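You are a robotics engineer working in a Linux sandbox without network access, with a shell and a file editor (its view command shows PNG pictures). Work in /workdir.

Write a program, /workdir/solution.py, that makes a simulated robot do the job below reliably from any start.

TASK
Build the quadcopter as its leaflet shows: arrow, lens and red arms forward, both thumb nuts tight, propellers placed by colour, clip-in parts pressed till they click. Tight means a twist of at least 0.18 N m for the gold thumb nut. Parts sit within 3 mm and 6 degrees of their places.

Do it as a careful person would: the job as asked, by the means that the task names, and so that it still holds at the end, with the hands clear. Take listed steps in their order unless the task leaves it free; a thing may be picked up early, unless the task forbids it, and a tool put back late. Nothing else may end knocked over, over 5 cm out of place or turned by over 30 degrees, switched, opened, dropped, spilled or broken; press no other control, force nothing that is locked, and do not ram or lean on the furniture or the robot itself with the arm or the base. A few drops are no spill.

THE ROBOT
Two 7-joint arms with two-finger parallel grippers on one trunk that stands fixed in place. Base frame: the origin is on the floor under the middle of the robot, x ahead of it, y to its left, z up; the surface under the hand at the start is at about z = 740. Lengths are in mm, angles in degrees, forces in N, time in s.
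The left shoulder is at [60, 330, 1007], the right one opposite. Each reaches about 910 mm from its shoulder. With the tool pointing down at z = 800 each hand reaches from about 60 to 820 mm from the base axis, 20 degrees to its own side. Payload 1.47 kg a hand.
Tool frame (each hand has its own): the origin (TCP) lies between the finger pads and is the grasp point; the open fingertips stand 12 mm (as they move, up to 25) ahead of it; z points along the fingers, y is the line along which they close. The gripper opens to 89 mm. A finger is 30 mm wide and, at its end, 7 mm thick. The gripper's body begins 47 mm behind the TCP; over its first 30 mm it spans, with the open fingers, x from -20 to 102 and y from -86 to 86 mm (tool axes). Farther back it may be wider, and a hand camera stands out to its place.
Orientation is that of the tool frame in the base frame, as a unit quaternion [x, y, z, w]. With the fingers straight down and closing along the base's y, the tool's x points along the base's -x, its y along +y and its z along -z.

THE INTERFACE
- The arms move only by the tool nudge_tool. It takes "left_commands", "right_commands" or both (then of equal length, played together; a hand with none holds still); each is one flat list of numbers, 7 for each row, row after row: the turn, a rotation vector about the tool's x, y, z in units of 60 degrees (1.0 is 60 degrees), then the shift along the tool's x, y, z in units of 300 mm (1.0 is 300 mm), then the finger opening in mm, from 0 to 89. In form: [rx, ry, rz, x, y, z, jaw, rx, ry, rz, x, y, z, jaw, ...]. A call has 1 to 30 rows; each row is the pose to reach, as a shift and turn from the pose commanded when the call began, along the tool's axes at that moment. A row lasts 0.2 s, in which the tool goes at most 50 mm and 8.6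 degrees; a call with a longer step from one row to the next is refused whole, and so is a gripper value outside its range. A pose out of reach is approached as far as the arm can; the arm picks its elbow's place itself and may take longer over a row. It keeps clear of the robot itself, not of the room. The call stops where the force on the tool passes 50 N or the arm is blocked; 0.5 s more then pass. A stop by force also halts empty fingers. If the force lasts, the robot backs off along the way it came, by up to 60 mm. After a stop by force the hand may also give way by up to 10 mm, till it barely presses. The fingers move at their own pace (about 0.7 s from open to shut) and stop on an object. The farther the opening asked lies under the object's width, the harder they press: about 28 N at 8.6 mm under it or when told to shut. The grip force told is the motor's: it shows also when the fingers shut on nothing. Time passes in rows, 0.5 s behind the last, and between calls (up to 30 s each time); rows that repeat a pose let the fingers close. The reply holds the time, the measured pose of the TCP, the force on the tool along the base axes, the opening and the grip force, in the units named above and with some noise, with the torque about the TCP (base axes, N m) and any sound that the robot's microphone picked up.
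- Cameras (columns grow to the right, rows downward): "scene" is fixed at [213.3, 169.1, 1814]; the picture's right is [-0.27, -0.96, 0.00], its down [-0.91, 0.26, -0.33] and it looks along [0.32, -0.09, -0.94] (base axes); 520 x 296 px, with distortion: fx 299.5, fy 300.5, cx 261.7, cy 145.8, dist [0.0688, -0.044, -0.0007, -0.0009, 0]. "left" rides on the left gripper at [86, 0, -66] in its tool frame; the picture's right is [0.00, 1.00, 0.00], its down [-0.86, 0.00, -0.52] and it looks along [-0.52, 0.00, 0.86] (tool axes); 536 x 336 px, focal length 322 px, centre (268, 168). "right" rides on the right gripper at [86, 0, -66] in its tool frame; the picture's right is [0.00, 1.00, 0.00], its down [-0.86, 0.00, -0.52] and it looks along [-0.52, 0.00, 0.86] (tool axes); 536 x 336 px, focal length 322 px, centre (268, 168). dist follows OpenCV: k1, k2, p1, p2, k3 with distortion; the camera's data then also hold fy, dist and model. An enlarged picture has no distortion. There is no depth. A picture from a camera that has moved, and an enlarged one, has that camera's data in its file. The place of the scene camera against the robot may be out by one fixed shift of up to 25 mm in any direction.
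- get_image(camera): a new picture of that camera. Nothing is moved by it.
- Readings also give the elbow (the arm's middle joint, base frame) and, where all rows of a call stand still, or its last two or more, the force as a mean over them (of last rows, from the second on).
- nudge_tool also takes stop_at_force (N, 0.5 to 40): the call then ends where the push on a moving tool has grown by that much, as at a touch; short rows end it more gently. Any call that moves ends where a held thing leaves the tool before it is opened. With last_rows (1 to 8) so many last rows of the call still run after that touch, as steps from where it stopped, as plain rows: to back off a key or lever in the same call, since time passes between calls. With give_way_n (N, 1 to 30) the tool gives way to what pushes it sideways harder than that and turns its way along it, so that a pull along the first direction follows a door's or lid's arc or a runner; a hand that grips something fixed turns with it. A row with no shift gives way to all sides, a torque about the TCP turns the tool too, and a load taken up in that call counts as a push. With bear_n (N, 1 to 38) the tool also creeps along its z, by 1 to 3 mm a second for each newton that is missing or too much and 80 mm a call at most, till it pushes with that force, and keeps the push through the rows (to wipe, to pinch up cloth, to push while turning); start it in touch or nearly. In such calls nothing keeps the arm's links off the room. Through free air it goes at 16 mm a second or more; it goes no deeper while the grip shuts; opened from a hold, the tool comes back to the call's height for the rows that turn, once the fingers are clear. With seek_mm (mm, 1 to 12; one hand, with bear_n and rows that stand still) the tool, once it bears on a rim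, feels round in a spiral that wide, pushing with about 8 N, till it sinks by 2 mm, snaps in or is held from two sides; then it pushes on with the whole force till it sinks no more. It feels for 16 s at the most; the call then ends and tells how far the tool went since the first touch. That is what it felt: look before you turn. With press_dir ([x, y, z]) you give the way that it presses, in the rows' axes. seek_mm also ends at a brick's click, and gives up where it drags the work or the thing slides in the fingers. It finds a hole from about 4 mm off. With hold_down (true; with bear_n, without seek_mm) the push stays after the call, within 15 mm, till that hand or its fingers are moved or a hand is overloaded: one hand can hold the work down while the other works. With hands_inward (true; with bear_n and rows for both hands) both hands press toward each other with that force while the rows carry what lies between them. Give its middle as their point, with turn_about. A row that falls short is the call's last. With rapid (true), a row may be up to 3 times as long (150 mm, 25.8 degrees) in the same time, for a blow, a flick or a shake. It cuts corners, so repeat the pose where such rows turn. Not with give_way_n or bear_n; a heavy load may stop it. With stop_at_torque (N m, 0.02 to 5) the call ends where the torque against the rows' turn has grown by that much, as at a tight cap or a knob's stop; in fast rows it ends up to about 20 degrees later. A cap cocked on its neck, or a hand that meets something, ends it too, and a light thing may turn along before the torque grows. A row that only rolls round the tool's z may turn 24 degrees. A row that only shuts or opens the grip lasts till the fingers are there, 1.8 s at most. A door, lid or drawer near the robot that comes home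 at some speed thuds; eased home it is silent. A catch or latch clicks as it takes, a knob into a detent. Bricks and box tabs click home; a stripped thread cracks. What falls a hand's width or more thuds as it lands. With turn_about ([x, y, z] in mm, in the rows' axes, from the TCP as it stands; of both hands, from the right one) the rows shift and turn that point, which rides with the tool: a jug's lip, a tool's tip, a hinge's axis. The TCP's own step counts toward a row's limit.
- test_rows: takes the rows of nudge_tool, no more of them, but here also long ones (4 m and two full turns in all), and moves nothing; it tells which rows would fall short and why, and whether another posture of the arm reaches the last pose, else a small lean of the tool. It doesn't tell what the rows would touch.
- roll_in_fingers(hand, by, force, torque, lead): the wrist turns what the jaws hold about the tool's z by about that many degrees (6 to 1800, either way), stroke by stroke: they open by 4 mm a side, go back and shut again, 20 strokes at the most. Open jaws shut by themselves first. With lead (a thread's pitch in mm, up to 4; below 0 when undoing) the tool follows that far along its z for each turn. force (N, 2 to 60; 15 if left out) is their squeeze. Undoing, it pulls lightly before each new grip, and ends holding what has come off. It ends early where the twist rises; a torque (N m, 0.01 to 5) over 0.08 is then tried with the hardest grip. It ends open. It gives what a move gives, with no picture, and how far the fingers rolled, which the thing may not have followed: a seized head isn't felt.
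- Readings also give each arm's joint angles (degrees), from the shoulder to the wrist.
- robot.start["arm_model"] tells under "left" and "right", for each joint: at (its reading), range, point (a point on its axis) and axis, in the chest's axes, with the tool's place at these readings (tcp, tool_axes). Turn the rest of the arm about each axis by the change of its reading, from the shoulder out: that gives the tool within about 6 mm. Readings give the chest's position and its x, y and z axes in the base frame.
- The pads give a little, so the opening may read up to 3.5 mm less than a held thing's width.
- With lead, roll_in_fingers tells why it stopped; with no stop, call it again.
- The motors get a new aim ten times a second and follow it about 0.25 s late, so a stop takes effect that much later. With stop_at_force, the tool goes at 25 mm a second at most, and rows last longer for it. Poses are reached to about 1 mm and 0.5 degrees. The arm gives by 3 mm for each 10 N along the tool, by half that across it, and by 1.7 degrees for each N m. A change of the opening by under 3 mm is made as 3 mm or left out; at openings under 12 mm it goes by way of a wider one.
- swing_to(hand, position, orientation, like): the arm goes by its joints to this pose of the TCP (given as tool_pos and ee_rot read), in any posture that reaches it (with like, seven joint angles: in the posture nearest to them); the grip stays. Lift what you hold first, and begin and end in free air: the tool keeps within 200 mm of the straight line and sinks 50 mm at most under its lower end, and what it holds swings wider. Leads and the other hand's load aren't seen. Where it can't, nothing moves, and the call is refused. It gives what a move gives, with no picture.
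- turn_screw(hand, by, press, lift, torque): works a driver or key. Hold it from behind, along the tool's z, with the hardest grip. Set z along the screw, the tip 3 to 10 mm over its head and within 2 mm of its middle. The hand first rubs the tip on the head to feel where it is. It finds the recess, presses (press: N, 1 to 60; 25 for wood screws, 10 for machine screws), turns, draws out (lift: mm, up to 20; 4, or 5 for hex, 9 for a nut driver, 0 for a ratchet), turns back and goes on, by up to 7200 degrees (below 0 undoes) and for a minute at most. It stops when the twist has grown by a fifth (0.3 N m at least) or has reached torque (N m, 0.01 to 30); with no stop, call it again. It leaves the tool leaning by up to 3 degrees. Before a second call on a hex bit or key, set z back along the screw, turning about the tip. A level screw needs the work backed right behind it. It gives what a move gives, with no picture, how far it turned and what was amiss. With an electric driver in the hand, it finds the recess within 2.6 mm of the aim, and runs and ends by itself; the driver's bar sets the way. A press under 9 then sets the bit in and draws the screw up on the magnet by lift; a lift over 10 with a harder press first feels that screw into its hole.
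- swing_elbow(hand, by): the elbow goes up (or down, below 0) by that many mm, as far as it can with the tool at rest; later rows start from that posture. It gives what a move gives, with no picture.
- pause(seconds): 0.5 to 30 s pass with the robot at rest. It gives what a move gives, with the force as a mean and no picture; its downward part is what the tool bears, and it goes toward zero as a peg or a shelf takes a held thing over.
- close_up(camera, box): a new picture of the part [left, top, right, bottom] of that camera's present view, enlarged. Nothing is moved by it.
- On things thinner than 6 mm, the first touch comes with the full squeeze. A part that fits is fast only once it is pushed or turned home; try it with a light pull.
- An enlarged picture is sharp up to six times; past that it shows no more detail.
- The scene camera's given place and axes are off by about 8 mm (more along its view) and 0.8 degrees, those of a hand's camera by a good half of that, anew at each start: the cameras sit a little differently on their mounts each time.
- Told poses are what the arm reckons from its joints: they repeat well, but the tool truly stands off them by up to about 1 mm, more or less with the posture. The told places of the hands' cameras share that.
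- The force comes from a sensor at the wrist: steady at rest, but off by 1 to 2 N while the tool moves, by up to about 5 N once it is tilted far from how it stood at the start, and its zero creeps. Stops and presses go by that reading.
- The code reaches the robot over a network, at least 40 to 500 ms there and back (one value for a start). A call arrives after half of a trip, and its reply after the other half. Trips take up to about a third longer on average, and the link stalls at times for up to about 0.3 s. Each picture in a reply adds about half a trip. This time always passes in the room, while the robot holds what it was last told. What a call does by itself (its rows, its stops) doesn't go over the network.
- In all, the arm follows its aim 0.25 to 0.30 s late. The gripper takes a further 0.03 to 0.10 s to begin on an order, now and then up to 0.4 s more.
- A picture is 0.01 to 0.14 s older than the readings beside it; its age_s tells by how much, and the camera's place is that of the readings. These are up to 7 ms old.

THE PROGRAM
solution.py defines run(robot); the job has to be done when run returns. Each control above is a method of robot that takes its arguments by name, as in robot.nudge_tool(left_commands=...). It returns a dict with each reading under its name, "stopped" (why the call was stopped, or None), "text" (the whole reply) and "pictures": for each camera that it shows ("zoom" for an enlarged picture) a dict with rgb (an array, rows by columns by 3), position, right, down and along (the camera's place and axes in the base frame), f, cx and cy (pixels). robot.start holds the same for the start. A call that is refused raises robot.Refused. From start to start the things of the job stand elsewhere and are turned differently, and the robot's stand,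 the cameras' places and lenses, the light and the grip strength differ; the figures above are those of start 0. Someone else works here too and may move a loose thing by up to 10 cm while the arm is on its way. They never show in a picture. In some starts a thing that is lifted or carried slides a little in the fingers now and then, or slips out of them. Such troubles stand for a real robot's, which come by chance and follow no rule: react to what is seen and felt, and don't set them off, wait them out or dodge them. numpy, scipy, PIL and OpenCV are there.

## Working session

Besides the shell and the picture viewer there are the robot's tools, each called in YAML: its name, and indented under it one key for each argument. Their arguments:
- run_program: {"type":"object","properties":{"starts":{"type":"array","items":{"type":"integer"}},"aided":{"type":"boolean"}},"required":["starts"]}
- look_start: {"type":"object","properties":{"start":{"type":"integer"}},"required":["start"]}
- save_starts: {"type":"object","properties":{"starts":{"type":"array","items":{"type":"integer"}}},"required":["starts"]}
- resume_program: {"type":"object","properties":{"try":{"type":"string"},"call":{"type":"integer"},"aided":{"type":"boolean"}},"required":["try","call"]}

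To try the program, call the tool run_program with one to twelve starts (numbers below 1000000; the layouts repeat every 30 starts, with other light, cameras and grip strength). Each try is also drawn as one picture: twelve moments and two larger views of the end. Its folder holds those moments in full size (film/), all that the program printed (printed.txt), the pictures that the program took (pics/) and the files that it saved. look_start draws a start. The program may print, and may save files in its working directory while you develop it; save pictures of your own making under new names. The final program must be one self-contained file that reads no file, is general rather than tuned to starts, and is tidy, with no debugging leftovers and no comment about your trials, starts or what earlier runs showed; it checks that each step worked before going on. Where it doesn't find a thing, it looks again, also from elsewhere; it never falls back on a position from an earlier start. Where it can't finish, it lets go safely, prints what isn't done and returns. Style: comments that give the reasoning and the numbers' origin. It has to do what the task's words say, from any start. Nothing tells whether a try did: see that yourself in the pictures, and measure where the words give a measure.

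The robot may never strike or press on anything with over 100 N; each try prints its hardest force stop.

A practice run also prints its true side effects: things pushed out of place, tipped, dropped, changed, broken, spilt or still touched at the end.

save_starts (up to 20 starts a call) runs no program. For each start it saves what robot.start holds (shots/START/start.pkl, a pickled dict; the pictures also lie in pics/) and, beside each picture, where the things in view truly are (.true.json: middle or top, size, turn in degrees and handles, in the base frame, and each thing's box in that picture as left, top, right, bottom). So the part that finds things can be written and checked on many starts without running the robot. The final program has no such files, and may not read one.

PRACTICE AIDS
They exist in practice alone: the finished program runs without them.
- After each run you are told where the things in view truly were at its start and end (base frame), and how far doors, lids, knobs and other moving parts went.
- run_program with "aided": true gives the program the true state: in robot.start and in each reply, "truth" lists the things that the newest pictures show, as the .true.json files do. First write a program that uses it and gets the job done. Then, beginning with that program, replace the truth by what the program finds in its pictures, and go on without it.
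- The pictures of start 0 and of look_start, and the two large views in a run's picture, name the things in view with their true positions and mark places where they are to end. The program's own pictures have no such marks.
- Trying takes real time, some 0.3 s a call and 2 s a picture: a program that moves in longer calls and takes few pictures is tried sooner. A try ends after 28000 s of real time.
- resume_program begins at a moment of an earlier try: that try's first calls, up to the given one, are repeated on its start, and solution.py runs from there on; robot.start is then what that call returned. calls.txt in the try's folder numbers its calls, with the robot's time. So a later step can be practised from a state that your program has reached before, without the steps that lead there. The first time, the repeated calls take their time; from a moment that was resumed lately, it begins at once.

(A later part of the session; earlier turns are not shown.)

run_program:
  starts: [121,124,126,128,130,133,134,135,137,139,140,141]

```text
start 121: the program ran to its end; ended at 54 s after 35 calls; force stops 0; side effects: none; picture: runs/021_start121/film.png
truly, at the start (base frame, mm): quadcopter hub plate middle [576.0, -80.0, 764.0], turned -178.0 degrees; red motor arm middle [444.0, 153.0, 779.0], turned 106.0 degrees; red motor arm middle [552.0, 183.0, 779.0], turned 106.0 degrees; white motor arm middle [498.0, 168.0, 779.0], turned 106.0 degrees; white motor arm middle [606.0, 198.0, 779.0], turned 106.0 degrees; top plate middle [682.0, 319.0, 754.0], turned -88.0 degrees; orange push-on propeller middle [507.0, -375.0, 761.0], turned 0.0 degrees; green push-on propeller middle [607.0, -375.0, 761.0], turned 0.0 degrees; orange push-on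 propeller middle [686.0, -266.0, 747.0], turned -95.0 degrees; green push-on propeller middle [554.0, -331.0, 757.0], turned -180.0 degrees; flight controller middle [407.0, -44.0, 748.0], turned -32.0 degrees; gold thumb nut middle [712.0, -377.0, 759.0], turned 90.0 degrees; gold thumb nut middle [712.0, -435.0, 759.0], turned 90.0 degrees; clip-in battery middle [913.0, -321.0, 753.0], turned 35.0 degrees; nose camera middle [331.0, -325.0, 755.0], turned -61.0 degrees; gps mast middle [857.0, -472.0, 762.0], turned -167.0 degrees
truly, at the end (base frame, mm): quadcopter hub plate middle [576.0, -80.0, 764.0], turned -178.0 degrees; red motor arm middle [444.0, 153.0, 779.0], turned 106.0 degrees; red motor arm middle [552.0, 183.0, 779.0], turned 106.0 degrees; white motor arm middle [498.0, 168.0, 779.0], turned 106.0 degrees; white motor arm middle [606.0, 198.0, 779.0], turned 106.0 degrees; top plate middle [682.0, 319.0, 754.0], turned -88.0 degrees; orange push-on propeller middle [507.0, -375.0, 761.0], turned 0.0 degrees; green push-on propeller middle [607.0, -375.0, 761.0], turned 0.0 degrees; orange push-on propeller middle [686.0, -266.0, 747.0], turned -95.0 degrees; green push-on propeller middle [554.0, -331.0, 757.0], turned -180.0 degrees; flight controller middle [407.0, -44.0, 748.0], turned -32.0 degrees; gold thumb nut middle [712.0, -377.0, 759.0], turned 90.0 degrees; gold thumb nut middle [712.0, -435.0, 759.0], turned 90.0 degrees; clip-in battery middle [913.0, -321.0, 753.0], turned 35.0 degrees; nose camera middle [331.0, -325.0, 755.0], turned -61.0 degrees; gps mast middle [857.0, -472.0, 762.0], turned -167.0 degrees
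54 True [] 18

start 124: the program ran to its end; ended at 106 s after 60 calls; force stops 0; side effects: none; picture: runs/021_start124/film.png
truly, at the start (base frame, mm): quadcopter hub plate middle [650.0, 13.0, 764.0], turned -176.0 degrees; red motor arm middle [389.0, 340.0, 771.0], turned 6.0 degrees; red motor arm middle [585.0, 317.0, 779.0], turned 79.0 degrees; white motor arm middle [530.0, 327.0, 779.0], turned 79.0 degrees; white motor arm middle [640.0, 306.0, 779.0], turned 79.0 degrees; top plate middle [488.0, 104.0, 747.0], turned 78.0 degrees; orange push-on propeller middle [417.0, -355.0, 747.0], turned -150.0 degrees; green push-on propeller middle [645.0, -360.0, 761.0], turned -1.0 degrees; orange push-on propeller middle [695.0, -361.0, 761.0], turned -1.0 degrees; green push-on propeller middle [595.0, -359.0, 761.0], turned -1.0 degrees; flight controller middle [526.0, -22.0, 748.0], turned 112.0 degrees; gold thumb nut middle [745.0, -273.0, 759.0], turned -47.0 degrees; gold thumb nut middle [775.0, -448.0, 759.0], turned 18.0 degrees; clip-in battery middle [870.0, -339.0, 758.0], turned -163.0 degrees; nose camera middle [719.0, -130.0, 755.0], turned -4.0 degrees; gps mast middle [618.0, -178.0, 762.0], turned -50.0 degrees
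truly, at the end (base frame, mm): quadcopter hub plate middle [650.0, 13.0, 764.0], turned -176.0 degrees; red motor arm middle [389.0, 340.0, 771.0], turned 6.0 degrees; red motor arm middle [585.0, 317.0, 779.0], turned 79.0 degrees; white motor arm middle [530.0, 327.0, 779.0], turned 79.0 degrees; white motor arm middle [640.0, 306.0, 779.0], turned 79.0 degrees; top plate middle [488.0, 104.0, 747.0], turned 78.0 degrees; orange push-on propeller middle [417.0, -355.0, 747.0], turned -150.0 degrees; green push-on propeller middle [645.0, -360.0, 761.0], turned -1.0 degrees; orange push-on propeller middle [695.0, -361.0, 761.0], turned -1.0 degrees; green push-on propeller middle [595.0, -359.0, 761.0], turned -1.0 degrees; flight controller middle [526.0, -22.0, 748.0], turned 112.0 degrees; gold thumb nut middle [745.0, -273.0, 759.0], turned -47.0 degrees; gold thumb nut middle [775.0, -448.0, 759.0], turned 18.0 degrees; clip-in battery middle [870.0, -339.0, 758.0], turned -163.0 degrees; nose camera middle [719.0, -130.0, 755.0], turned -4.0 degrees; gps mast middle [618.0, -178.0, 762.0], turned -50.0 degrees
truly, parts that move: spares box inner wall turns from 90 (shut) to 0 (open) degrees: -0 at the start, -0 to -0 on the way, -0 at the end
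106 True [] 18

start 126: the program ran to its end; ended at 57 s after 35 calls; force stops 0; side effects: none; picture: runs/021_start126/film.png
truly, at the start (base frame, mm): quadcopter hub plate middle [575.0, -48.0, 764.0], turned -165.0 degrees; red motor arm middle [421.0, 181.0, 779.0], turned 97.0 degrees; red motor arm middle [533.0, 195.0, 779.0], turned 97.0 degrees; white motor arm middle [574.0, 328.0, 770.0], turned 85.0 degrees; white motor arm middle [582.0, 174.0, 774.0], turned -83.0 degrees; top plate middle [695.0, 300.0, 757.0], turned -169.0 degrees; orange push-on propeller middle [471.0, -339.0, 749.0], turned -132.0 degrees; green push-on propeller middle [603.0, -202.0, 747.0], turned -100.0 degrees; orange push-on propeller middle [657.0, -325.0, 761.0], turned 0.0 degrees; green push-on propeller middle [557.0, -325.0, 761.0], turned 0.0 degrees; flight controller middle [344.0, -83.0, 748.0], turned 99.0 degrees; gold thumb nut middle [742.0, -250.0, 759.0], turned 35.0 degrees; gold thumb nut middle [712.0, -385.0, 759.0], turned 90.0 degrees; clip-in battery middle [704.0, -461.0, 753.0], turned -96.0 degrees; nose camera middle [730.0, -142.0, 755.0], turned -127.0 degrees; gps mast middle [908.0, -265.0, 762.0], turned 81.0 degrees
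truly, at the end (base frame, mm): quadcopter hub plate middle [575.0, -48.0, 764.0], turned -165.0 degrees; red motor arm middle [421.0, 181.0, 779.0], turned 97.0 degrees; red motor arm middle [533.0, 195.0, 779.0], turned 97.0 degrees; white motor arm middle [574.0, 328.0, 770.0], turned 85.0 degrees; white motor arm middle [582.0, 174.0, 774.0], turned -83.0 degrees; orange push-on propeller middle [471.0, -339.0, 749.0], turned -132.0 degrees; green push-on propeller middle [603.0, -202.0, 747.0], turned -100.0 degrees; orange push-on propeller middle [657.0, -325.0, 761.0], turned 0.0 degrees; green push-on propeller middle [557.0, -325.0, 761.0], turned 0.0 degrees; flight controller middle [344.0, -83.0, 748.0], turned 99.0 degrees; gold thumb nut middle [742.0, -250.0, 759.0], turned 35.0 degrees; gold thumb nut middle [712.0, -385.0, 759.0], turned 90.0 degrees; clip-in battery middle [704.0, -461.0, 753.0], turned -96.0 degrees; nose camera middle [730.0, -142.0, 755.0], turned -127.0 degrees; gps mast middle [908.0, -265.0, 762.0], turned 81.0 degrees; arm board middle [555.0, 198.0, 749.0], turned -83.0 degrees
57 True [] 18

start 128: the program ran to its end; ended at 54 s after 35 calls; force stops 0; side effects: none; picture: runs/021_start128/film.png
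truly, at the start (base frame, mm): quadcopter hub plate middle [587.0, 9.0, 764.0], turned -101.0 degrees; red motor arm middle [406.0, 169.0, 766.0], turned 67.0 degrees; red motor arm middle [624.0, 280.0, 779.0], turned 90.0 degrees; white motor arm middle [518.0, 378.0, 766.0], turned -176.0 degrees; white motor arm middle [680.0, 280.0, 779.0], turned 90.0 degrees; top plate middle [803.0, 280.0, 763.0], turned 124.0 degrees; orange push-on propeller middle [523.0, -271.0, 756.0], turned 177.0 degrees; green push-on propeller middle [612.0, -337.0, 761.0], turned 0.0 degrees; orange push-on propeller middle [662.0, -337.0, 761.0], turned 0.0 degrees; green push-on propeller middle [562.0, -337.0, 761.0], turned 0.0 degrees; flight controller middle [424.0, -289.0, 748.0], turned 59.0 degrees; gold thumb nut middle [811.0, -296.0, 759.0], turned 22.0 degrees; gold thumb nut middle [791.0, -367.0, 759.0], turned 115.0 degrees; clip-in battery middle [525.0, -483.0, 753.0], turned -124.0 degrees; nose camera middle [611.0, -163.0, 755.0], turned 149.0 degrees; gps mast middle [715.0, -129.0, 762.0], turned -179.0 degrees
truly, at the end (base frame, mm): quadcopter hub plate middle [587.0, 9.0, 764.0], turned -101.0 degrees; red motor arm middle [406.0, 169.0, 766.0], turned 67.0 degrees; red motor arm middle [624.0, 280.0, 779.0], turned 90.0 degrees; white motor arm middle [518.0, 378.0, 766.0], turned -176.0 degrees; white motor arm middle [680.0, 280.0, 779.0], turned 90.0 degrees; top plate middle [803.0, 280.0, 763.0], turned 124.0 degrees; orange push-on propeller middle [523.0, -271.0, 756.0], turned 177.0 degrees; green push-on propeller middle [612.0, -337.0, 761.0], turned 0.0 degrees; orange push-on propeller middle [662.0, -337.0, 761.0], turned 0.0 degrees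; green push-on propeller middle [562.0, -337.0, 761.0], turned 0.0 degrees; flight controller middle [424.0, -289.0, 748.0], turned 59.0 degrees; gold thumb nut middle [811.0, -296.0, 759.0], turned 22.0 degrees; gold thumb nut middle [791.0, -367.0, 759.0], turned 115.0 degrees; clip-in battery middle [525.0, -483.0, 753.0], turned -124.0 degrees; nose camera middle [611.0, -163.0, 755.0], turned 149.0 degrees; gps mast middle [715.0, -129.0, 762.0], turned -179.0 degrees
54 True [] 18

start 130: the program ran to its end; ended at 52 s after 35 calls; force stops 0; side effects: none; picture: runs/021_start130/film.png
truly, at the start (base frame, mm): quadcopter hub plate middle [507.0, 75.0, 764.0], turned -107.0 degrees; red motor arm middle [336.0, 196.0, 766.0], turned 88.0 degrees; red motor arm middle [624.0, 380.0, 779.0], turned 90.0 degrees; white motor arm middle [568.0, 380.0, 779.0], turned 90.0 degrees; white motor arm middle [704.0, 448.0, 770.0], turned 79.0 degrees; top plate middle [837.0, 433.0, 758.0], turned -69.0 degrees; orange push-on propeller middle [447.0, -155.0, 747.0], turned 6.0 degrees; green push-on propeller middle [616.0, -130.0, 755.0], turned -7.0 degrees; orange push-on propeller middle [657.0, -225.0, 761.0], turned 0.0 degrees; green push-on propeller middle [557.0, -225.0, 761.0], turned 0.0 degrees; flight controller middle [625.0, -382.0, 748.0], turned -23.0 degrees; gold thumb nut middle [712.0, -227.0, 759.0], turned 90.0 degrees; gold thumb nut middle [696.0, -268.0, 759.0], turned 95.0 degrees; clip-in battery middle [842.0, -220.0, 757.0], turned 96.0 degrees; nose camera middle [507.0, -50.0, 755.0], turned -110.0 degrees; gps mast middle [826.0, -383.0, 762.0], turned -172.0 degrees
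truly, at the end (base frame, mm): quadcopter hub plate middle [507.0, 75.0, 764.0], turned -107.0 degrees; red motor arm middle [336.0, 196.0, 766.0], turned 88.0 degrees; red motor arm middle [624.0, 380.0, 779.0], turned 90.0 degrees; white motor arm middle [568.0, 380.0, 779.0], turned 90.0 degrees; white motor arm middle [704.0, 448.0, 770.0], turned 79.0 degrees; top plate middle [837.0, 433.0, 758.0], turned -69.0 degrees; orange push-on propeller middle [447.0, -155.0, 747.0], turned 6.0 degrees; green push-on propeller middle [557.0, -225.0, 761.0], turned 0.0 degrees; clip-in battery middle [842.0, -220.0, 757.0], turned 96.0 degrees; nose camera middle [507.0, -50.0, 755.0], turned -110.0 degrees; gps mast middle [826.0, -383.0, 762.0], turned -172.0 degrees; arm board middle [647.0, 380.0, 749.0], turned -90.0 degrees; propeller board middle [647.0, -225.0, 754.0], turned -90.0 degrees; quadcopter leaflet middle [896.0, 80.0, 873.0], turned -90.0 degrees
52 True [] 18

start 133: the program ran to its end; ended at 71 s after 35 calls; force stops 0; side effects: none; picture: runs/021_start133/film.png
truly, at the start (base frame, mm): quadcopter hub plate middle [604.0, 101.0, 764.0], turned 97.0 degrees; red motor arm middle [329.0, 284.0, 766.0], turned 97.0 degrees; red motor arm middle [635.0, 391.0, 779.0], turned 87.0 degrees; white motor arm middle [573.0, 442.0, 773.0], turned -101.0 degrees; white motor arm middle [616.0, 225.0, 766.0], turned -10.0 degrees; top plate middle [776.0, 444.0, 759.0], turned 160.0 degrees; orange push-on propeller middle [491.0, -118.0, 749.0], turned 23.0 degrees; green push-on propeller middle [607.0, -225.0, 761.0], turned 0.0 degrees; orange push-on propeller middle [657.0, -225.0, 761.0], turned 0.0 degrees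; green push-on propeller middle [557.0, -225.0, 761.0], turned 0.0 degrees; flight controller middle [365.0, 101.0, 748.0], turned -72.0 degrees; gold thumb nut middle [712.0, -227.0, 759.0], turned 90.0 degrees; gold thumb nut middle [754.0, -290.0, 759.0], turned 41.0 degrees; clip-in battery middle [712.0, -396.0, 753.0], turned -90.0 degrees; nose camera middle [798.0, -384.0, 755.0], turned -112.0 degrees; gps mast middle [863.0, -258.0, 762.0], turned 74.0 degrees
truly, at the end (base frame, mm): quadcopter hub plate middle [604.0, 101.0, 764.0], turned 97.0 degrees; red motor arm middle [635.0, 391.0, 779.0], turned 87.0 degrees; white motor arm middle [573.0, 442.0, 773.0], turned -101.0 degrees; white motor arm middle [616.0, 225.0, 766.0], turned -10.0 degrees; top plate middle [776.0, 444.0, 759.0], turned 160.0 degrees; orange push-on propeller middle [491.0, -118.0, 749.0], turned 23.0 degrees; green push-on propeller middle [607.0, -225.0, 761.0], turned 0.0 degrees; orange push-on propeller middle [657.0, -225.0, 761.0], turned 0.0 degrees; green push-on propeller middle [557.0, -225.0, 761.0], turned 0.0 degrees; flight controller middle [365.0, 101.0, 748.0], turned -72.0 degrees; gold thumb nut middle [712.0, -227.0, 759.0], turned 90.0 degrees; gold thumb nut middle [754.0, -290.0, 759.0], turned 41.0 degrees; clip-in battery middle [712.0, -396.0, 753.0], turned -90.0 degrees; nose camera middle [798.0, -384.0, 755.0], turned -112.0 degrees; gps mast middle [863.0, -258.0, 762.0], turned 74.0 degrees; arm board middle [658.0, 389.0, 749.0], turned -93.0 degrees
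70 True [] 18

start 134: the program ran to its end; ended at 128 s after 60 calls; force stops 0; side effects: none; picture: runs/021_start134/film.png
truly, at the start (base frame, mm): quadcopter hub plate middle [674.0, 154.0, 764.0], turned 26.0 degrees; red motor arm middle [418.0, 243.0, 766.0], turned -147.0 degrees; red motor arm middle [684.0, 405.0, 779.0], turned 86.0 degrees; white motor arm middle [628.0, 409.0, 779.0], turned 86.0 degrees; white motor arm middle [740.0, 401.0, 779.0], turned 86.0 degrees; top plate middle [873.0, 413.0, 762.0], turned 35.0 degrees; orange push-on propeller middle [518.0, -201.0, 761.0], turned 1.0 degrees; green push-on propeller middle [618.0, -199.0, 761.0], turned 1.0 degrees; orange push-on propeller middle [668.0, -198.0, 761.0], turned 1.0 degrees; green push-on propeller middle [568.0, -200.0, 761.0], turned 1.0 degrees; flight controller middle [771.0, -376.0, 748.0], turned -176.0 degrees; gold thumb nut middle [742.0, -145.0, 759.0], turned -142.0 degrees; gold thumb nut middle [807.0, -278.0, 759.0], turned -179.0 degrees; clip-in battery middle [528.0, -25.0, 753.0], turned 90.0 degrees; nose camera middle [655.0, -43.0, 755.0], turned 63.0 degrees; gps mast middle [702.0, -407.0, 762.0], turned 89.0 degrees
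truly, at the end (base frame, mm): quadcopter hub plate middle [674.0, 154.0, 764.0], turned 26.0 degrees; red motor arm middle [418.0, 243.0, 766.0], turned -147.0 degrees; red motor arm middle [684.0, 405.0, 779.0], turned 86.0 degrees; white motor arm middle [628.0, 409.0, 779.0], turned 86.0 degrees; white motor arm middle [740.0, 401.0, 779.0], turned 86.0 degrees; top plate middle [873.0, 413.0, 762.0], turned 35.0 degrees; orange push-on propeller middle [518.0, -201.0, 761.0], turned 1.0 degrees; green push-on propeller middle [618.0, -199.0, 761.0], turned 1.0 degrees; orange push-on propeller middle [668.0, -198.0, 761.0], turned 1.0 degrees; green push-on propeller middle [568.0, -200.0, 761.0], turned 1.0 degrees; flight controller middle [771.0, -376.0, 748.0], turned -176.0 degrees; gold thumb nut middle [742.0, -145.0, 759.0], turned -142.0 degrees; gold thumb nut middle [807.0, -278.0, 759.0], turned -179.0 degrees; clip-in battery middle [528.0, -25.0, 753.0], turned 90.0 degrees; nose camera middle [655.0, -43.0, 755.0], turned 63.0 degrees; gps mast middle [702.0, -407.0, 762.0], turned 89.0 degrees
127 True [] 18

start 135: the program ran to its end; ended at 60 s after 35 calls; force stops 0; side effects: none; picture: runs/021_start135/film.png
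truly, at the start (base frame, mm): quadcopter hub plate middle [670.0, 155.0, 764.0], turned 6.0 degrees; red motor arm middle [397.0, 246.0, 766.0], turned -117.0 degrees; red motor arm middle [685.0, 353.0, 776.0], turned -109.0 degrees; white motor arm middle [639.0, 425.0, 779.0], turned 79.0 degrees; white motor arm middle [750.0, 404.0, 779.0], turned 79.0 degrees; top plate middle [890.0, 457.0, 757.0], turned -138.0 degrees; orange push-on propeller middle [429.0, -87.0, 748.0], turned 97.0 degrees; green push-on propeller middle [591.0, -74.0, 755.0], turned -167.0 degrees; orange push-on propeller middle [636.0, -127.0, 761.0], turned -2.0 degrees; green push-on propeller middle [536.0, -124.0, 761.0], turned -2.0 degrees; flight controller middle [868.0, -359.0, 748.0], turned -63.0 degrees; gold thumb nut middle [697.0, -102.0, 759.0], turned -163.0 degrees; gold thumb nut middle [706.0, -216.0, 759.0], turned -28.0 degrees; clip-in battery middle [622.0, -300.0, 753.0], turned 69.0 degrees; nose camera middle [805.0, -262.0, 755.0], turned -119.0 degrees; gps mast middle [415.0, -239.0, 762.0], turned -89.0 degrees
truly, at the end (base frame, mm): quadcopter hub plate middle [670.0, 155.0, 764.0], turned 6.0 degrees; red motor arm middle [397.0, 246.0, 766.0], turned -117.0 degrees; red motor arm middle [685.0, 353.0, 776.0], turned -109.0 degrees; white motor arm middle [639.0, 425.0, 779.0], turned 79.0 degrees; top plate middle [890.0, 457.0, 757.0], turned -138.0 degrees; orange push-on propeller middle [429.0, -87.0, 748.0], turned 97.0 degrees; green push-on propeller middle [591.0, -74.0, 755.0], turned -167.0 degrees; orange push-on propeller middle [636.0, -127.0, 761.0], turned -2.0 degrees; green push-on propeller middle [536.0, -124.0, 761.0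], turned -2.0 degrees; flight controller middle [868.0, -359.0, 748.0], turned -63.0 degrees; gold thumb nut middle [697.0, -102.0, 759.0], turned -163.0 degrees; gold thumb nut middle [706.0, -216.0, 759.0], turned -28.0 degrees; clip-in battery middle [622.0, -300.0, 753.0], turned 69.0 degrees; nose camera middle [805.0, -262.0, 755.0], turned -119.0 degrees; gps mast middle [415.0, -239.0, 762.0], turned -89.0 degrees; arm board middle [717.0, 410.0, 749.0], turned -101.0 degrees
60 True [] 18

start 137: the program ran to its end; ended at 104 s after 60 calls; force stops 0; side effects: none; picture: runs/021_start137/film.png
truly, at the start (base frame, mm): quadcopter hub plate middle [628.0, 201.0, 764.0], turned 97.0 degrees; red motor arm middle [467.0, 491.0, 779.0], turned 105.0 degrees; red motor arm middle [584.0, 445.0, 779.0], turned 86.0 degrees; white motor arm middle [604.0, 315.0, 766.0], turned -5.0 degrees; white motor arm middle [650.0, 435.0, 779.0], turned 94.0 degrees; top plate middle [794.0, 481.0, 757.0], turned -6.0 degrees; orange push-on propeller middle [436.0, -120.0, 747.0], turned -46.0 degrees; green push-on propeller middle [607.0, -175.0, 761.0], turned 0.0 degrees; orange push-on propeller middle [657.0, -175.0, 761.0], turned 0.0 degrees; green push-on propeller middle [557.0, -175.0, 761.0], turned 0.0 degrees; flight controller middle [485.0, -242.0, 756.0], turned -7.0 degrees; gold thumb nut middle [705.0, -141.0, 759.0], turned -136.0 degrees; gold thumb nut middle [712.0, -235.0, 759.0], turned 90.0 degrees; clip-in battery middle [479.0, 12.0, 753.0], turned -166.0 degrees; nose camera middle [621.0, 87.0, 755.0], turned 24.0 degrees; gps mast middle [667.0, -355.0, 762.0], turned -126.0 degrees
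truly, at the end (base frame, mm): quadcopter hub plate middle [628.0, 201.0, 764.0], turned 97.0 degrees; red motor arm middle [467.0, 491.0, 779.0], turned 105.0 degrees; red motor arm middle [584.0, 445.0, 779.0], turned 86.0 degrees; white motor arm middle [604.0, 315.0, 766.0], turned -5.0 degrees; white motor arm middle [650.0, 435.0, 779.0], turned 94.0 degrees; top plate middle [794.0, 481.0, 757.0], turned -6.0 degrees; orange push-on propeller middle [436.0, -120.0, 747.0], turned -46.0 degrees; green push-on propeller middle [607.0, -175.0, 761.0], turned 0.0 degrees; orange push-on propeller middle [657.0, -175.0, 761.0], turned 0.0 degrees; green push-on propeller middle [557.0, -175.0, 761.0], turned 0.0 degrees; flight controller middle [485.0, -242.0, 756.0], turned -7.0 degrees; gold thumb nut middle [705.0, -141.0, 759.0], turned -136.0 degrees; gold thumb nut middle [712.0, -235.0, 759.0], turned 90.0 degrees; clip-in battery middle [479.0, 12.0, 753.0], turned -166.0 degrees; nose camera middle [621.0, 87.0, 755.0], turned 24.0 degrees; gps mast middle [667.0, -355.0, 762.0], turned -126.0 degrees
104 True [] 18

start 139: the program ran to its end; ended at 51 s after 35 calls; force stops 0; side effects: none; picture: runs/021_start139/film.png
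truly, at the start (base frame, mm): quadcopter hub plate middle [381.0, 27.0, 764.0], turned -175.0 degrees; red motor arm middle [378.0, 383.0, 770.0], turned 21.0 degrees; red motor arm middle [571.0, 304.0, 779.0], turned 85.0 degrees; white motor arm middle [515.0, 309.0, 779.0], turned 85.0 degrees; white motor arm middle [637.0, 248.0, 776.0], turned 94.0 degrees; top plate middle [768.0, 271.0, 760.0], turned 79.0 degrees; orange push-on propeller middle [471.0, -355.0, 761.0], turned -4.0 degrees; green push-on propeller middle [571.0, -361.0, 761.0], turned -4.0 degrees; orange push-on propeller middle [621.0, -364.0, 761.0], turned -4.0 degrees; green push-on propeller middle [521.0, -358.0, 761.0], turned -4.0 degrees; flight controller middle [540.0, -84.0, 748.0], turned -76.0 degrees; gold thumb nut middle [867.0, -323.0, 751.0], turned -29.0 degrees; gold thumb nut middle [686.0, -395.0, 759.0], turned 64.0 degrees; clip-in battery middle [663.0, -74.0, 753.0], turned 135.0 degrees; nose camera middle [720.0, -179.0, 755.0], turned 23.0 degrees; gps mast middle [861.0, -414.0, 754.0], turned -14.0 degrees
truly, at the end (base frame, mm): quadcopter hub plate middle [381.0, 27.0, 764.0], turned -175.0 degrees; red motor arm middle [378.0, 383.0, 770.0], turned 21.0 degrees; red motor arm middle [571.0, 304.0, 779.0], turned 85.0 degrees; white motor arm middle [515.0, 309.0, 779.0], turned 85.0 degrees; white motor arm middle [637.0, 248.0, 776.0], turned 94.0 degrees; top plate middle [768.0, 271.0, 760.0], turned 79.0 degrees; orange push-on propeller middle [471.0, -355.0, 761.0], turned -4.0 degrees; green push-on propeller middle [571.0, -361.0, 761.0], turned -4.0 degrees; orange push-on propeller middle [621.0, -364.0, 761.0], turned -4.0 degrees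; green push-on propeller middle [521.0, -358.0, 761.0], turned -4.0 degrees; flight controller middle [540.0, -84.0, 748.0], turned -76.0 degrees; gold thumb nut middle [867.0, -323.0, 751.0], turned -29.0 degrees; gold thumb nut middle [686.0, -395.0, 759.0], turned 64.0 degrees; clip-in battery middle [663.0, -74.0, 753.0], turned 135.0 degrees; nose camera middle [720.0, -179.0, 755.0], turned 23.0 degrees; gps mast middle [861.0, -414.0, 754.0], turned -14.0 degrees
51 True [] 18

start 140: the program ran to its end; ended at 108 s after 60 calls; force stops 0; side effects: none; picture: runs/021_start140/film.png
truly, at the start (base frame, mm): quadcopter hub plate middle [618.0, 86.0, 764.0], turned 93.0 degrees; red motor arm middle [439.0, 206.0, 766.0], turned 162.0 degrees; red motor arm middle [643.0, 298.0, 779.0], turned 94.0 degrees; white motor arm middle [587.0, 294.0, 779.0], turned 94.0 degrees; white motor arm middle [699.0, 302.0, 779.0], turned 94.0 degrees; top plate middle [827.0, 337.0, 762.0], turned 53.0 degrees; orange push-on propeller middle [417.0, -321.0, 748.0], turned 94.0 degrees; green push-on propeller middle [589.0, -360.0, 761.0], turned -11.0 degrees; orange push-on propeller middle [661.0, -193.0, 747.0], turned -98.0 degrees; green push-on propeller middle [551.0, -382.0, 755.0], turned 169.0 degrees; flight controller middle [609.0, -84.0, 748.0], turned -157.0 degrees; gold thumb nut middle [691.0, -381.0, 759.0], turned 79.0 degrees; gold thumb nut middle [680.0, -438.0, 759.0], turned 79.0 degrees; clip-in battery middle [904.0, -348.0, 753.0], turned -156.0 degrees; nose camera middle [704.0, -133.0, 755.0], turned -132.0 degrees; gps mast middle [722.0, -47.0, 762.0], turned 7.0 degrees
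truly, at the end (base frame, mm): quadcopter hub plate middle [618.0, 86.0, 764.0], turned 93.0 degrees; red motor arm middle [439.0, 206.0, 766.0], turned 162.0 degrees; red motor arm middle [643.0, 298.0, 779.0], turned 94.0 degrees; white motor arm middle [587.0, 294.0, 779.0], turned 94.0 degrees; white motor arm middle [699.0, 302.0, 779.0], turned 94.0 degrees; top plate middle [827.0, 337.0, 762.0], turned 53.0 degrees; orange push-on propeller middle [417.0, -321.0, 748.0], turned 94.0 degrees; green push-on propeller middle [589.0, -360.0, 761.0], turned -11.0 degrees; orange push-on propeller middle [661.0, -193.0, 747.0], turned -98.0 degrees; green push-on propeller middle [551.0, -382.0, 755.0], turned 169.0 degrees; flight controller middle [609.0, -84.0, 748.0], turned -157.0 degrees; gold thumb nut middle [691.0, -381.0, 759.0], turned 79.0 degrees; gold thumb nut middle [680.0, -438.0, 759.0], turned 79.0 degrees; clip-in battery middle [904.0, -348.0, 753.0], turned -156.0 degrees; nose camera middle [704.0, -133.0, 755.0], turned -132.0 degrees; gps mast middle [722.0, -47.0, 762.0], turned 7.0 degrees
107 True [] 18

start 141: the program ran to its end; ended at 56 s after 35 calls; force stops 0; side effects: none; picture: runs/021_start141/film.png
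truly, at the start (base frame, mm): quadcopter hub plate middle [449.0, -106.0, 764.0], turned -7.0 degrees; red motor arm middle [558.0, 304.0, 771.0], turned -19.0 degrees; red motor arm middle [735.0, 312.0, 779.0], turned 101.0 degrees; white motor arm middle [680.0, 301.0, 779.0], turned 101.0 degrees; white motor arm middle [790.0, 323.0, 779.0], turned 101.0 degrees; top plate middle [710.0, 26.0, 747.0], turned 179.0 degrees; orange push-on propeller middle [487.0, -334.0, 747.0], turned 6.0 degrees; green push-on propeller middle [657.0, -325.0, 761.0], turned 0.0 degrees; orange push-on propeller middle [707.0, -325.0, 761.0], turned 0.0 degrees; green push-on propeller middle [592.0, -253.0, 756.0], turned 18.0 degrees; flight controller middle [539.0, -391.0, 756.0], turned 30.0 degrees; gold thumb nut middle [783.0, -378.0, 759.0], turned -72.0 degrees; gold thumb nut middle [786.0, -452.0, 751.0], turned -92.0 degrees; clip-in battery middle [793.0, -138.0, 753.0], turned -8.0 degrees; nose camera middle [723.0, -488.0, 755.0], turned -22.0 degrees; gps mast middle [710.0, -144.0, 762.0], turned 140.0 degrees
truly, at the end (base frame, mm): quadcopter hub plate middle [449.0, -106.0, 764.0], turned -7.0 degrees; red motor arm middle [558.0, 304.0, 771.0], turned -19.0 degrees; red motor arm middle [735.0, 312.0, 779.0], turned 101.0 degrees; white motor arm middle [680.0, 301.0, 779.0], turned 101.0 degrees; white motor arm middle [790.0, 323.0, 779.0], turned 101.0 degrees; top plate middle [710.0, 26.0, 747.0], turned 179.0 degrees; orange push-on propeller middle [487.0, -334.0, 747.0], turned 6.0 degrees; green push-on propeller middle [657.0, -325.0, 761.0], turned 0.0 degrees; orange push-on propeller middle [707.0, -325.0, 761.0], turned 0.0 degrees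; green push-on propeller middle [592.0, -253.0, 756.0], turned 18.0 degrees; flight controller middle [539.0, -391.0, 756.0], turned 30.0 degrees; gold thumb nut middle [783.0, -378.0, 759.0], turned -72.0 degrees; gold thumb nut middle [786.0, -452.0, 751.0], turned -92.0 degrees; clip-in battery middle [793.0, -138.0, 753.0], turned -8.0 degrees; nose camera middle [723.0, -488.0, 755.0], turned -22.0 degrees; gps mast middle [710.0, -144.0, 762.0], turned 140.0 degrees
56 True [] 18
```

run_program:
  starts: [142,143,144,146,147,148,149]

```text
start 142: the program ran to its end; ended at 104 s after 60 calls; force stops 0; side effects: none; picture: runs/022_start142/film.png
truly, at the start (base frame, mm): quadcopter hub plate middle [543.0, 91.0, 764.0], turned 98.0 degrees; red motor arm middle [439.0, 402.0, 766.0], turned -22.0 degrees; red motor arm middle [699.0, 386.0, 779.0], turned 94.0 degrees; white motor arm middle [648.0, 402.0, 779.0], turned 94.0 degrees; white motor arm middle [759.0, 410.0, 779.0], turned 94.0 degrees; top plate middle [913.0, 457.0, 758.0], turned -79.0 degrees; orange push-on propeller middle [499.0, -261.0, 748.0], turned -81.0 degrees; green push-on propeller middle [668.0, -266.0, 755.0], turned -5.0 degrees; orange push-on propeller middle [707.0, -225.0, 761.0], turned 0.0 degrees; green push-on propeller middle [607.0, -225.0, 761.0], turned 0.0 degrees; flight controller middle [857.0, -218.0, 756.0], turned -106.0 degrees; gold thumb nut middle [748.0, -303.0, 759.0], turned -174.0 degrees; gold thumb nut middle [654.0, -396.0, 751.0], turned -59.0 degrees; clip-in battery middle [765.0, 227.0, 753.0], turned 31.0 degrees; nose camera middle [733.0, 81.0, 755.0], turned 93.0 degrees; gps mast middle [580.0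, -81.0, 754.0], turned 111.0 degrees
truly, at the end (base frame, mm): quadcopter hub plate middle [543.0, 91.0, 764.0], turned 98.0 degrees; red motor arm middle [439.0, 402.0, 766.0], turned -22.0 degrees; red motor arm middle [699.0, 386.0, 779.0], turned 94.0 degrees; white motor arm middle [648.0, 402.0, 779.0], turned 94.0 degrees; white motor arm middle [759.0, 410.0, 779.0], turned 94.0 degrees; top plate middle [913.0, 457.0, 758.0], turned -79.0 degrees; orange push-on propeller middle [499.0, -261.0, 748.0], turned -81.0 degrees; green push-on propeller middle [668.0, -266.0, 755.0], turned -5.0 degrees; orange push-on propeller middle [707.0, -225.0, 761.0], turned 0.0 degrees; green push-on propeller middle [607.0, -225.0, 761.0], turned 0.0 degrees; flight controller middle [857.0, -218.0, 756.0], turned -106.0 degrees; gold thumb nut middle [748.0, -303.0, 759.0], turned -174.0 degrees; gold thumb nut middle [654.0, -396.0, 751.0], turned -59.0 degrees; clip-in battery middle [765.0, 227.0, 753.0], turned 31.0 degrees; nose camera middle [733.0, 81.0, 755.0], turned 93.0 degrees; gps mast middle [580.0, -81.0, 754.0], turned 111.0 degrees
104 True [] 18

start 143: the program ran to its end; ended at 50 s after 35 calls; force stops 0; side effects: none; picture: runs/022_start143/film.png
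truly, at the start (base frame, mm): quadcopter hub plate middle [561.0, 144.0, 764.0], turned -176.0 degrees; red motor arm middle [359.0, 269.0, 766.0], turned 123.0 degrees; red motor arm middle [663.0, 395.0, 779.0], turned 92.0 degrees; white motor arm middle [586.0, 362.0, 774.0], turned -65.0 degrees; white motor arm middle [719.0, 396.0, 779.0], turned 92.0 degrees; top plate middle [867.0, 462.0, 756.0], turned 34.0 degrees; orange push-on propeller middle [507.0, -225.0, 761.0], turned 0.0 degrees; green push-on propeller middle [607.0, -225.0, 761.0], turned 0.0 degrees; orange push-on propeller middle [657.0, -225.0, 761.0], turned 0.0 degrees; green push-on propeller middle [557.0, -225.0, 761.0], turned 0.0 degrees; flight controller middle [575.0, -86.0, 748.0], turned -118.0 degrees; gold thumb nut middle [712.0, -227.0, 759.0], turned 90.0 degrees; gold thumb nut middle [752.0, -389.0, 751.0], turned 15.0 degrees; clip-in battery middle [712.0, 17.0, 753.0], turned 77.0 degrees; nose camera middle [645.0, -347.0, 755.0], turned 15.0 degrees; gps mast middle [750.0, -68.0, 762.0], turned 91.0 degrees
truly, at the end (base frame, mm): quadcopter hub plate middle [561.0, 144.0, 764.0], turned -176.0 degrees; red motor arm middle [359.0, 269.0, 766.0], turned 123.0 degrees; red motor arm middle [663.0, 395.0, 779.0], turned 92.0 degrees; white motor arm middle [586.0, 362.0, 774.0], turned -65.0 degrees; white motor arm middle [719.0, 396.0, 779.0], turned 92.0 degrees; top plate middle [867.0, 462.0, 756.0], turned 34.0 degrees; orange push-on propeller middle [507.0, -225.0, 761.0], turned 0.0 degrees; green push-on propeller middle [607.0, -225.0, 761.0], turned 0.0 degrees; orange push-on propeller middle [657.0, -225.0, 761.0], turned 0.0 degrees; green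 push-on propeller middle [557.0, -225.0, 761.0], turned 0.0 degrees; flight controller middle [575.0, -86.0, 748.0], turned -118.0 degrees; gold thumb nut middle [712.0, -227.0, 759.0], turned 90.0 degrees; gold thumb nut middle [752.0, -389.0, 751.0], turned 15.0 degrees; clip-in battery middle [712.0, 17.0, 753.0], turned 77.0 degrees; nose camera middle [645.0, -347.0, 755.0], turned 15.0 degrees; gps mast middle [750.0, -68.0, 762.0], turned 91.0 degrees
50 True [] 18

start 144: the program ran to its end; ended at 61 s after 35 calls; force stops 0; side effects: none; picture: runs/022_start144/film.png
truly, at the start (base frame, mm): quadcopter hub plate middle [522.0, 15.0, 764.0], turned 114.0 degrees; red motor arm middle [525.0, 175.0, 766.0], turned 148.0 degrees; red motor arm middle [601.0, 336.0, 779.0], turned 91.0 degrees; white motor arm middle [545.0, 335.0, 779.0], turned 91.0 degrees; white motor arm middle [657.0, 336.0, 779.0], turned 91.0 degrees; top plate middle [802.0, 402.0, 758.0], turned -4.0 degrees; orange push-on propeller middle [532.0, -322.0, 761.0], turned 5.0 degrees; green push-on propeller middle [631.0, -312.0, 761.0], turned 5.0 degrees; orange push-on propeller middle [681.0, -308.0, 761.0], turned 5.0 degrees; green push-on propeller middle [582.0, -317.0, 761.0], turned 5.0 degrees; flight controller middle [725.0, -49.0, 748.0], turned 34.0 degrees; gold thumb nut middle [699.0, -158.0, 751.0], turned 119.0 degrees; gold thumb nut middle [727.0, -332.0, 759.0], turned -45.0 degrees; clip-in battery middle [406.0, -155.0, 753.0], turned 20.0 degrees; nose camera middle [678.0, 54.0, 755.0], turned -51.0 degrees; gps mast middle [572.0, -135.0, 762.0], turned -5.0 degrees
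truly, at the end (base frame, mm): quadcopter hub plate middle [522.0, 15.0, 764.0], turned 114.0 degrees; red motor arm middle [525.0, 175.0, 766.0], turned 148.0 degrees; red motor arm middle [601.0, 336.0, 779.0], turned 91.0 degrees; white motor arm middle [545.0, 335.0, 779.0], turned 91.0 degrees; white motor arm middle [657.0, 336.0, 779.0], turned 91.0 degrees; top plate middle [802.0, 402.0, 758.0], turned -4.0 degrees; orange push-on propeller middle [532.0, -322.0, 761.0], turned 5.0 degrees; green push-on propeller middle [631.0, -312.0, 761.0], turned 5.0 degrees; orange push-on propeller middle [681.0, -308.0, 761.0], turned 5.0 degrees; green push-on propeller middle [582.0, -317.0, 761.0], turned 5.0 degrees; flight controller middle [725.0, -49.0, 748.0], turned 34.0 degrees; gold thumb nut middle [699.0, -158.0, 751.0], turned 119.0 degrees; gold thumb nut middle [727.0, -332.0, 759.0], turned -45.0 degrees; clip-in battery middle [406.0, -155.0, 753.0], turned 20.0 degrees; nose camera middle [678.0, 54.0, 755.0], turned -51.0 degrees; gps mast middle [572.0, -135.0, 762.0], turned -5.0 degrees
60 True [] 18

start 146: the program ran to its end; ended at 61 s after 35 calls; force stops 0; side effects: none; picture: runs/022_start146/film.png
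truly, at the start (base frame, mm): quadcopter hub plate middle [585.0, 0.0, 764.0], turned 79.0 degrees; red motor arm middle [466.0, 250.0, 772.0], turned 89.0 degrees; red motor arm middle [575.0, 338.0, 779.0], turned 95.0 degrees; white motor arm middle [519.0, 333.0, 779.0], turned 95.0 degrees; white motor arm middle [631.0, 344.0, 779.0], turned 95.0 degrees; top plate middle [753.0, 360.0, 763.0], turned -80.0 degrees; orange push-on propeller middle [451.0, -168.0, 749.0], turned -30.0 degrees; green push-on propeller middle [607.0, -225.0, 761.0], turned 0.0 degrees; orange push-on propeller middle [657.0, -225.0, 761.0], turned 0.0 degrees; green push-on propeller middle [557.0, -225.0, 761.0], turned 0.0 degrees; flight controller middle [717.0, -208.0, 756.0], turned -91.0 degrees; gold thumb nut middle [755.0, -40.0, 751.0], turned 166.0 degrees; gold thumb nut middle [725.0, -257.0, 759.0], turned -166.0 degrees; clip-in battery middle [674.0, -388.0, 753.0], turned 105.0 degrees; nose camera middle [776.0, -391.0, 755.0], turned 57.0 degrees; gps mast middle [896.0, -253.0, 762.0], turned -76.0 degrees
truly, at the end (base frame, mm): quadcopter hub plate middle [585.0, 0.0, 764.0], turned 79.0 degrees; red motor arm middle [466.0, 250.0, 772.0], turned 89.0 degrees; red motor arm middle [575.0, 338.0, 779.0], turned 95.0 degrees; white motor arm middle [519.0, 333.0, 779.0], turned 95.0 degrees; white motor arm middle [631.0, 344.0, 779.0], turned 95.0 degrees; top plate middle [753.0, 360.0, 763.0], turned -80.0 degrees; orange push-on propeller middle [451.0, -168.0, 749.0], turned -30.0 degrees; green push-on propeller middle [607.0, -225.0, 761.0], turned 0.0 degrees; orange push-on propeller middle [657.0, -225.0, 761.0], turned 0.0 degrees; green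 push-on propeller middle [557.0, -225.0, 761.0], turned 0.0 degrees; flight controller middle [717.0, -208.0, 756.0], turned -91.0 degrees; gold thumb nut middle [725.0, -257.0, 759.0], turned -166.0 degrees; clip-in battery middle [674.0, -388.0, 753.0], turned 105.0 degrees; nose camera middle [776.0, -391.0, 755.0], turned 57.0 degrees; gps mast middle [896.0, -253.0, 762.0], turned -76.0 degrees; propeller board middle [647.0, -225.0, 754.0], turned -90.0 degrees
60 True [] 18

start 147: the program ran to its end; ended at 62 s after 35 calls; force stops 0; side effects: none; picture: runs/022_start147/film.png
truly, at the start (base frame, mm): quadcopter hub plate middle [675.0, -20.0, 764.0], turned -90.0 degrees; red motor arm middle [511.0, 234.0, 779.0], turned 94.0 degrees; red motor arm middle [616.0, 270.0, 779.0], turned 94.0 degrees; white motor arm middle [560.0, 266.0, 779.0], turned 94.0 degrees; white motor arm middle [672.0, 274.0, 779.0], turned 94.0 degrees; top plate middle [672.0, 108.0, 747.0], turned 92.0 degrees; orange push-on propeller middle [491.0, -265.0, 755.0], turned -85.0 degrees; green push-on propeller middle [622.0, -231.0, 755.0], turned 12.0 degrees; orange push-on propeller middle [664.0, -233.0, 755.0], turned 16.0 degrees; green push-on propeller middle [576.0, -385.0, 755.0], turned -164.0 degrees; flight controller middle [668.0, -120.0, 748.0], turned -3.0 degrees; gold thumb nut middle [717.0, -257.0, 759.0], turned -3.0 degrees; gold thumb nut middle [878.0, -447.0, 751.0], turned 120.0 degrees; clip-in battery middle [815.0, -88.0, 753.0], turned 178.0 degrees; nose camera middle [910.0, -338.0, 755.0], turned 30.0 degrees; gps mast middle [700.0, -364.0, 770.0], turned -49.0 degrees
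truly, at the end (base frame, mm): quadcopter hub plate middle [675.0, -20.0, 764.0], turned -90.0 degrees; red motor arm middle [511.0, 234.0, 779.0], turned 94.0 degrees; red motor arm middle [616.0, 270.0, 779.0], turned 94.0 degrees; white motor arm middle [560.0, 266.0, 779.0], turned 94.0 degrees; white motor arm middle [672.0, 274.0, 779.0], turned 94.0 degrees; top plate middle [672.0, 108.0, 747.0], turned 92.0 degrees; orange push-on propeller middle [491.0, -265.0, 755.0], turned -85.0 degrees; green push-on propeller middle [622.0, -231.0, 755.0], turned 12.0 degrees; orange push-on propeller middle [664.0, -233.0, 755.0], turned 16.0 degrees; green push-on propeller middle [576.0, -385.0, 755.0], turned -164.0 degrees; flight controller middle [668.0, -120.0, 748.0], turned -3.0 degrees; gold thumb nut middle [717.0, -257.0, 759.0], turned -3.0 degrees; gold thumb nut middle [878.0, -447.0, 751.0], turned 120.0 degrees; clip-in battery middle [815.0, -88.0, 753.0], turned 178.0 degrees; nose camera middle [910.0, -338.0, 755.0], turned 30.0 degrees; gps mast middle [700.0, -364.0, 770.0], turned -49.0 degrees
62 True [] 18

start 148: the program ran to its end; ended at 53 s after 35 calls; force stops 0; side effects: none; picture: runs/022_start148/film.png
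truly, at the start (base frame, mm): quadcopter hub plate middle [484.0, -53.0, 764.0], turned 108.0 degrees; red motor arm middle [540.0, 233.0, 772.0], turned 21.0 degrees; red motor arm middle [671.0, 265.0, 779.0], turned 95.0 degrees; white motor arm middle [583.0, 76.0, 766.0], turned 10.0 degrees; white motor arm middle [727.0, 269.0, 779.0], turned 95.0 degrees; top plate middle [887.0, 286.0, 757.0], turned 119.0 degrees; orange push-on propeller middle [548.0, -358.0, 755.0], turned 158.0 degrees; green push-on propeller middle [607.0, -375.0, 761.0], turned 0.0 degrees; orange push-on propeller middle [657.0, -375.0, 761.0], turned 0.0 degrees; green push-on propeller middle [574.0, -223.0, 747.0], turned -99.0 degrees; flight controller middle [609.0, -562.0, 748.0], turned -170.0 degrees; gold thumb nut middle [713.0, -218.0, 751.0], turned -127.0 degrees; gold thumb nut middle [712.0, -435.0, 759.0], turned 90.0 degrees; clip-in battery middle [682.0, -80.0, 753.0], turned -49.0 degrees; nose camera middle [835.0, -414.0, 755.0], turned -85.0 degrees; gps mast middle [784.0, -549.0, 762.0], turned 94.0 degrees
truly, at the end (base frame, mm): quadcopter hub plate middle [484.0, -53.0, 764.0], turned 108.0 degrees; red motor arm middle [540.0, 233.0, 772.0], turned 21.0 degrees; red motor arm middle [671.0, 265.0, 779.0], turned 95.0 degrees; white motor arm middle [583.0, 76.0, 766.0], turned 10.0 degrees; white motor arm middle [727.0, 269.0, 779.0], turned 95.0 degrees; top plate middle [887.0, 286.0, 757.0], turned 119.0 degrees; orange push-on propeller middle [548.0, -358.0, 755.0], turned 158.0 degrees; green push-on propeller middle [607.0, -375.0, 761.0], turned 0.0 degrees; orange push-on propeller middle [657.0, -375.0, 761.0], turned 0.0 degrees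; green push-on propeller middle [574.0, -223.0, 747.0], turned -99.0 degrees; flight controller middle [609.0, -562.0, 748.0], turned -170.0 degrees; gold thumb nut middle [713.0, -218.0, 751.0], turned -127.0 degrees; gold thumb nut middle [712.0, -435.0, 759.0], turned 90.0 degrees; clip-in battery middle [682.0, -80.0, 753.0], turned -49.0 degrees; nose camera middle [835.0, -414.0, 755.0], turned -85.0 degrees; gps mast middle [784.0, -549.0, 762.0], turned 94.0 degrees
53 True [] 18

start 149: the program ran to its end; ended at 61 s after 35 calls; force stops 0; side effects: none; picture: runs/022_start149/film.png
truly, at the start (base frame, mm): quadcopter hub plate middle [601.0, 60.0, 764.0], turned 170.0 degrees; red motor arm middle [369.0, 268.0, 766.0], turned 61.0 degrees; red motor arm middle [654.0, 288.0, 779.0], turned 92.0 degrees; white motor arm middle [598.0, 285.0, 779.0], turned 92.0 degrees; white motor arm middle [710.0, 290.0, 779.0], turned 92.0 degrees; top plate middle [832.0, 356.0, 759.0], turned -114.0 degrees; orange push-on propeller middle [507.0, -325.0, 761.0], turned 0.0 degrees; green push-on propeller middle [596.0, -183.0, 750.0], turned -180.0 degrees; orange push-on propeller middle [657.0, -325.0, 761.0], turned 0.0 degrees; green push-on propeller middle [557.0, -325.0, 761.0], turned 0.0 degrees; flight controller middle [818.0, -273.0, 754.0], turned -7.0 degrees; gold thumb nut middle [744.0, -329.0, 759.0], turned 136.0 degrees; gold thumb nut middle [712.0, -385.0, 759.0], turned 90.0 degrees; clip-in battery middle [527.0, -162.0, 753.0], turned 14.0 degrees; nose camera middle [664.0, -98.0, 755.0], turned -44.0 degrees; gps mast middle [844.0, -472.0, 762.0], turned 57.0 degrees
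truly, at the end (base frame, mm): quadcopter hub plate middle [601.0, 60.0, 764.0], turned 170.0 degrees; red motor arm middle [369.0, 268.0, 766.0], turned 61.0 degrees; red motor arm middle [654.0, 288.0, 779.0], turned 92.0 degrees; white motor arm middle [598.0, 285.0, 779.0], turned 92.0 degrees; white motor arm middle [710.0, 290.0, 779.0], turned 92.0 degrees; top plate middle [832.0, 356.0, 759.0], turned -114.0 degrees; orange push-on propeller middle [507.0, -325.0, 761.0], turned 0.0 degrees; green push-on propeller middle [596.0, -183.0, 750.0], turned -180.0 degrees; orange push-on propeller middle [657.0, -325.0, 761.0], turned 0.0 degrees; green push-on propeller middle [557.0, -325.0, 761.0], turned 0.0 degrees; flight controller middle [818.0, -273.0, 754.0], turned -7.0 degrees; gold thumb nut middle [744.0, -329.0, 759.0], turned 136.0 degrees; gold thumb nut middle [712.0, -385.0, 759.0], turned 90.0 degrees; clip-in battery middle [527.0, -162.0, 753.0], turned 14.0 degrees; nose camera middle [664.0, -98.0, 755.0], turned -44.0 degrees; gps mast middle [844.0, -472.0, 762.0], turned 57.0 degrees
60 True [] 18
```

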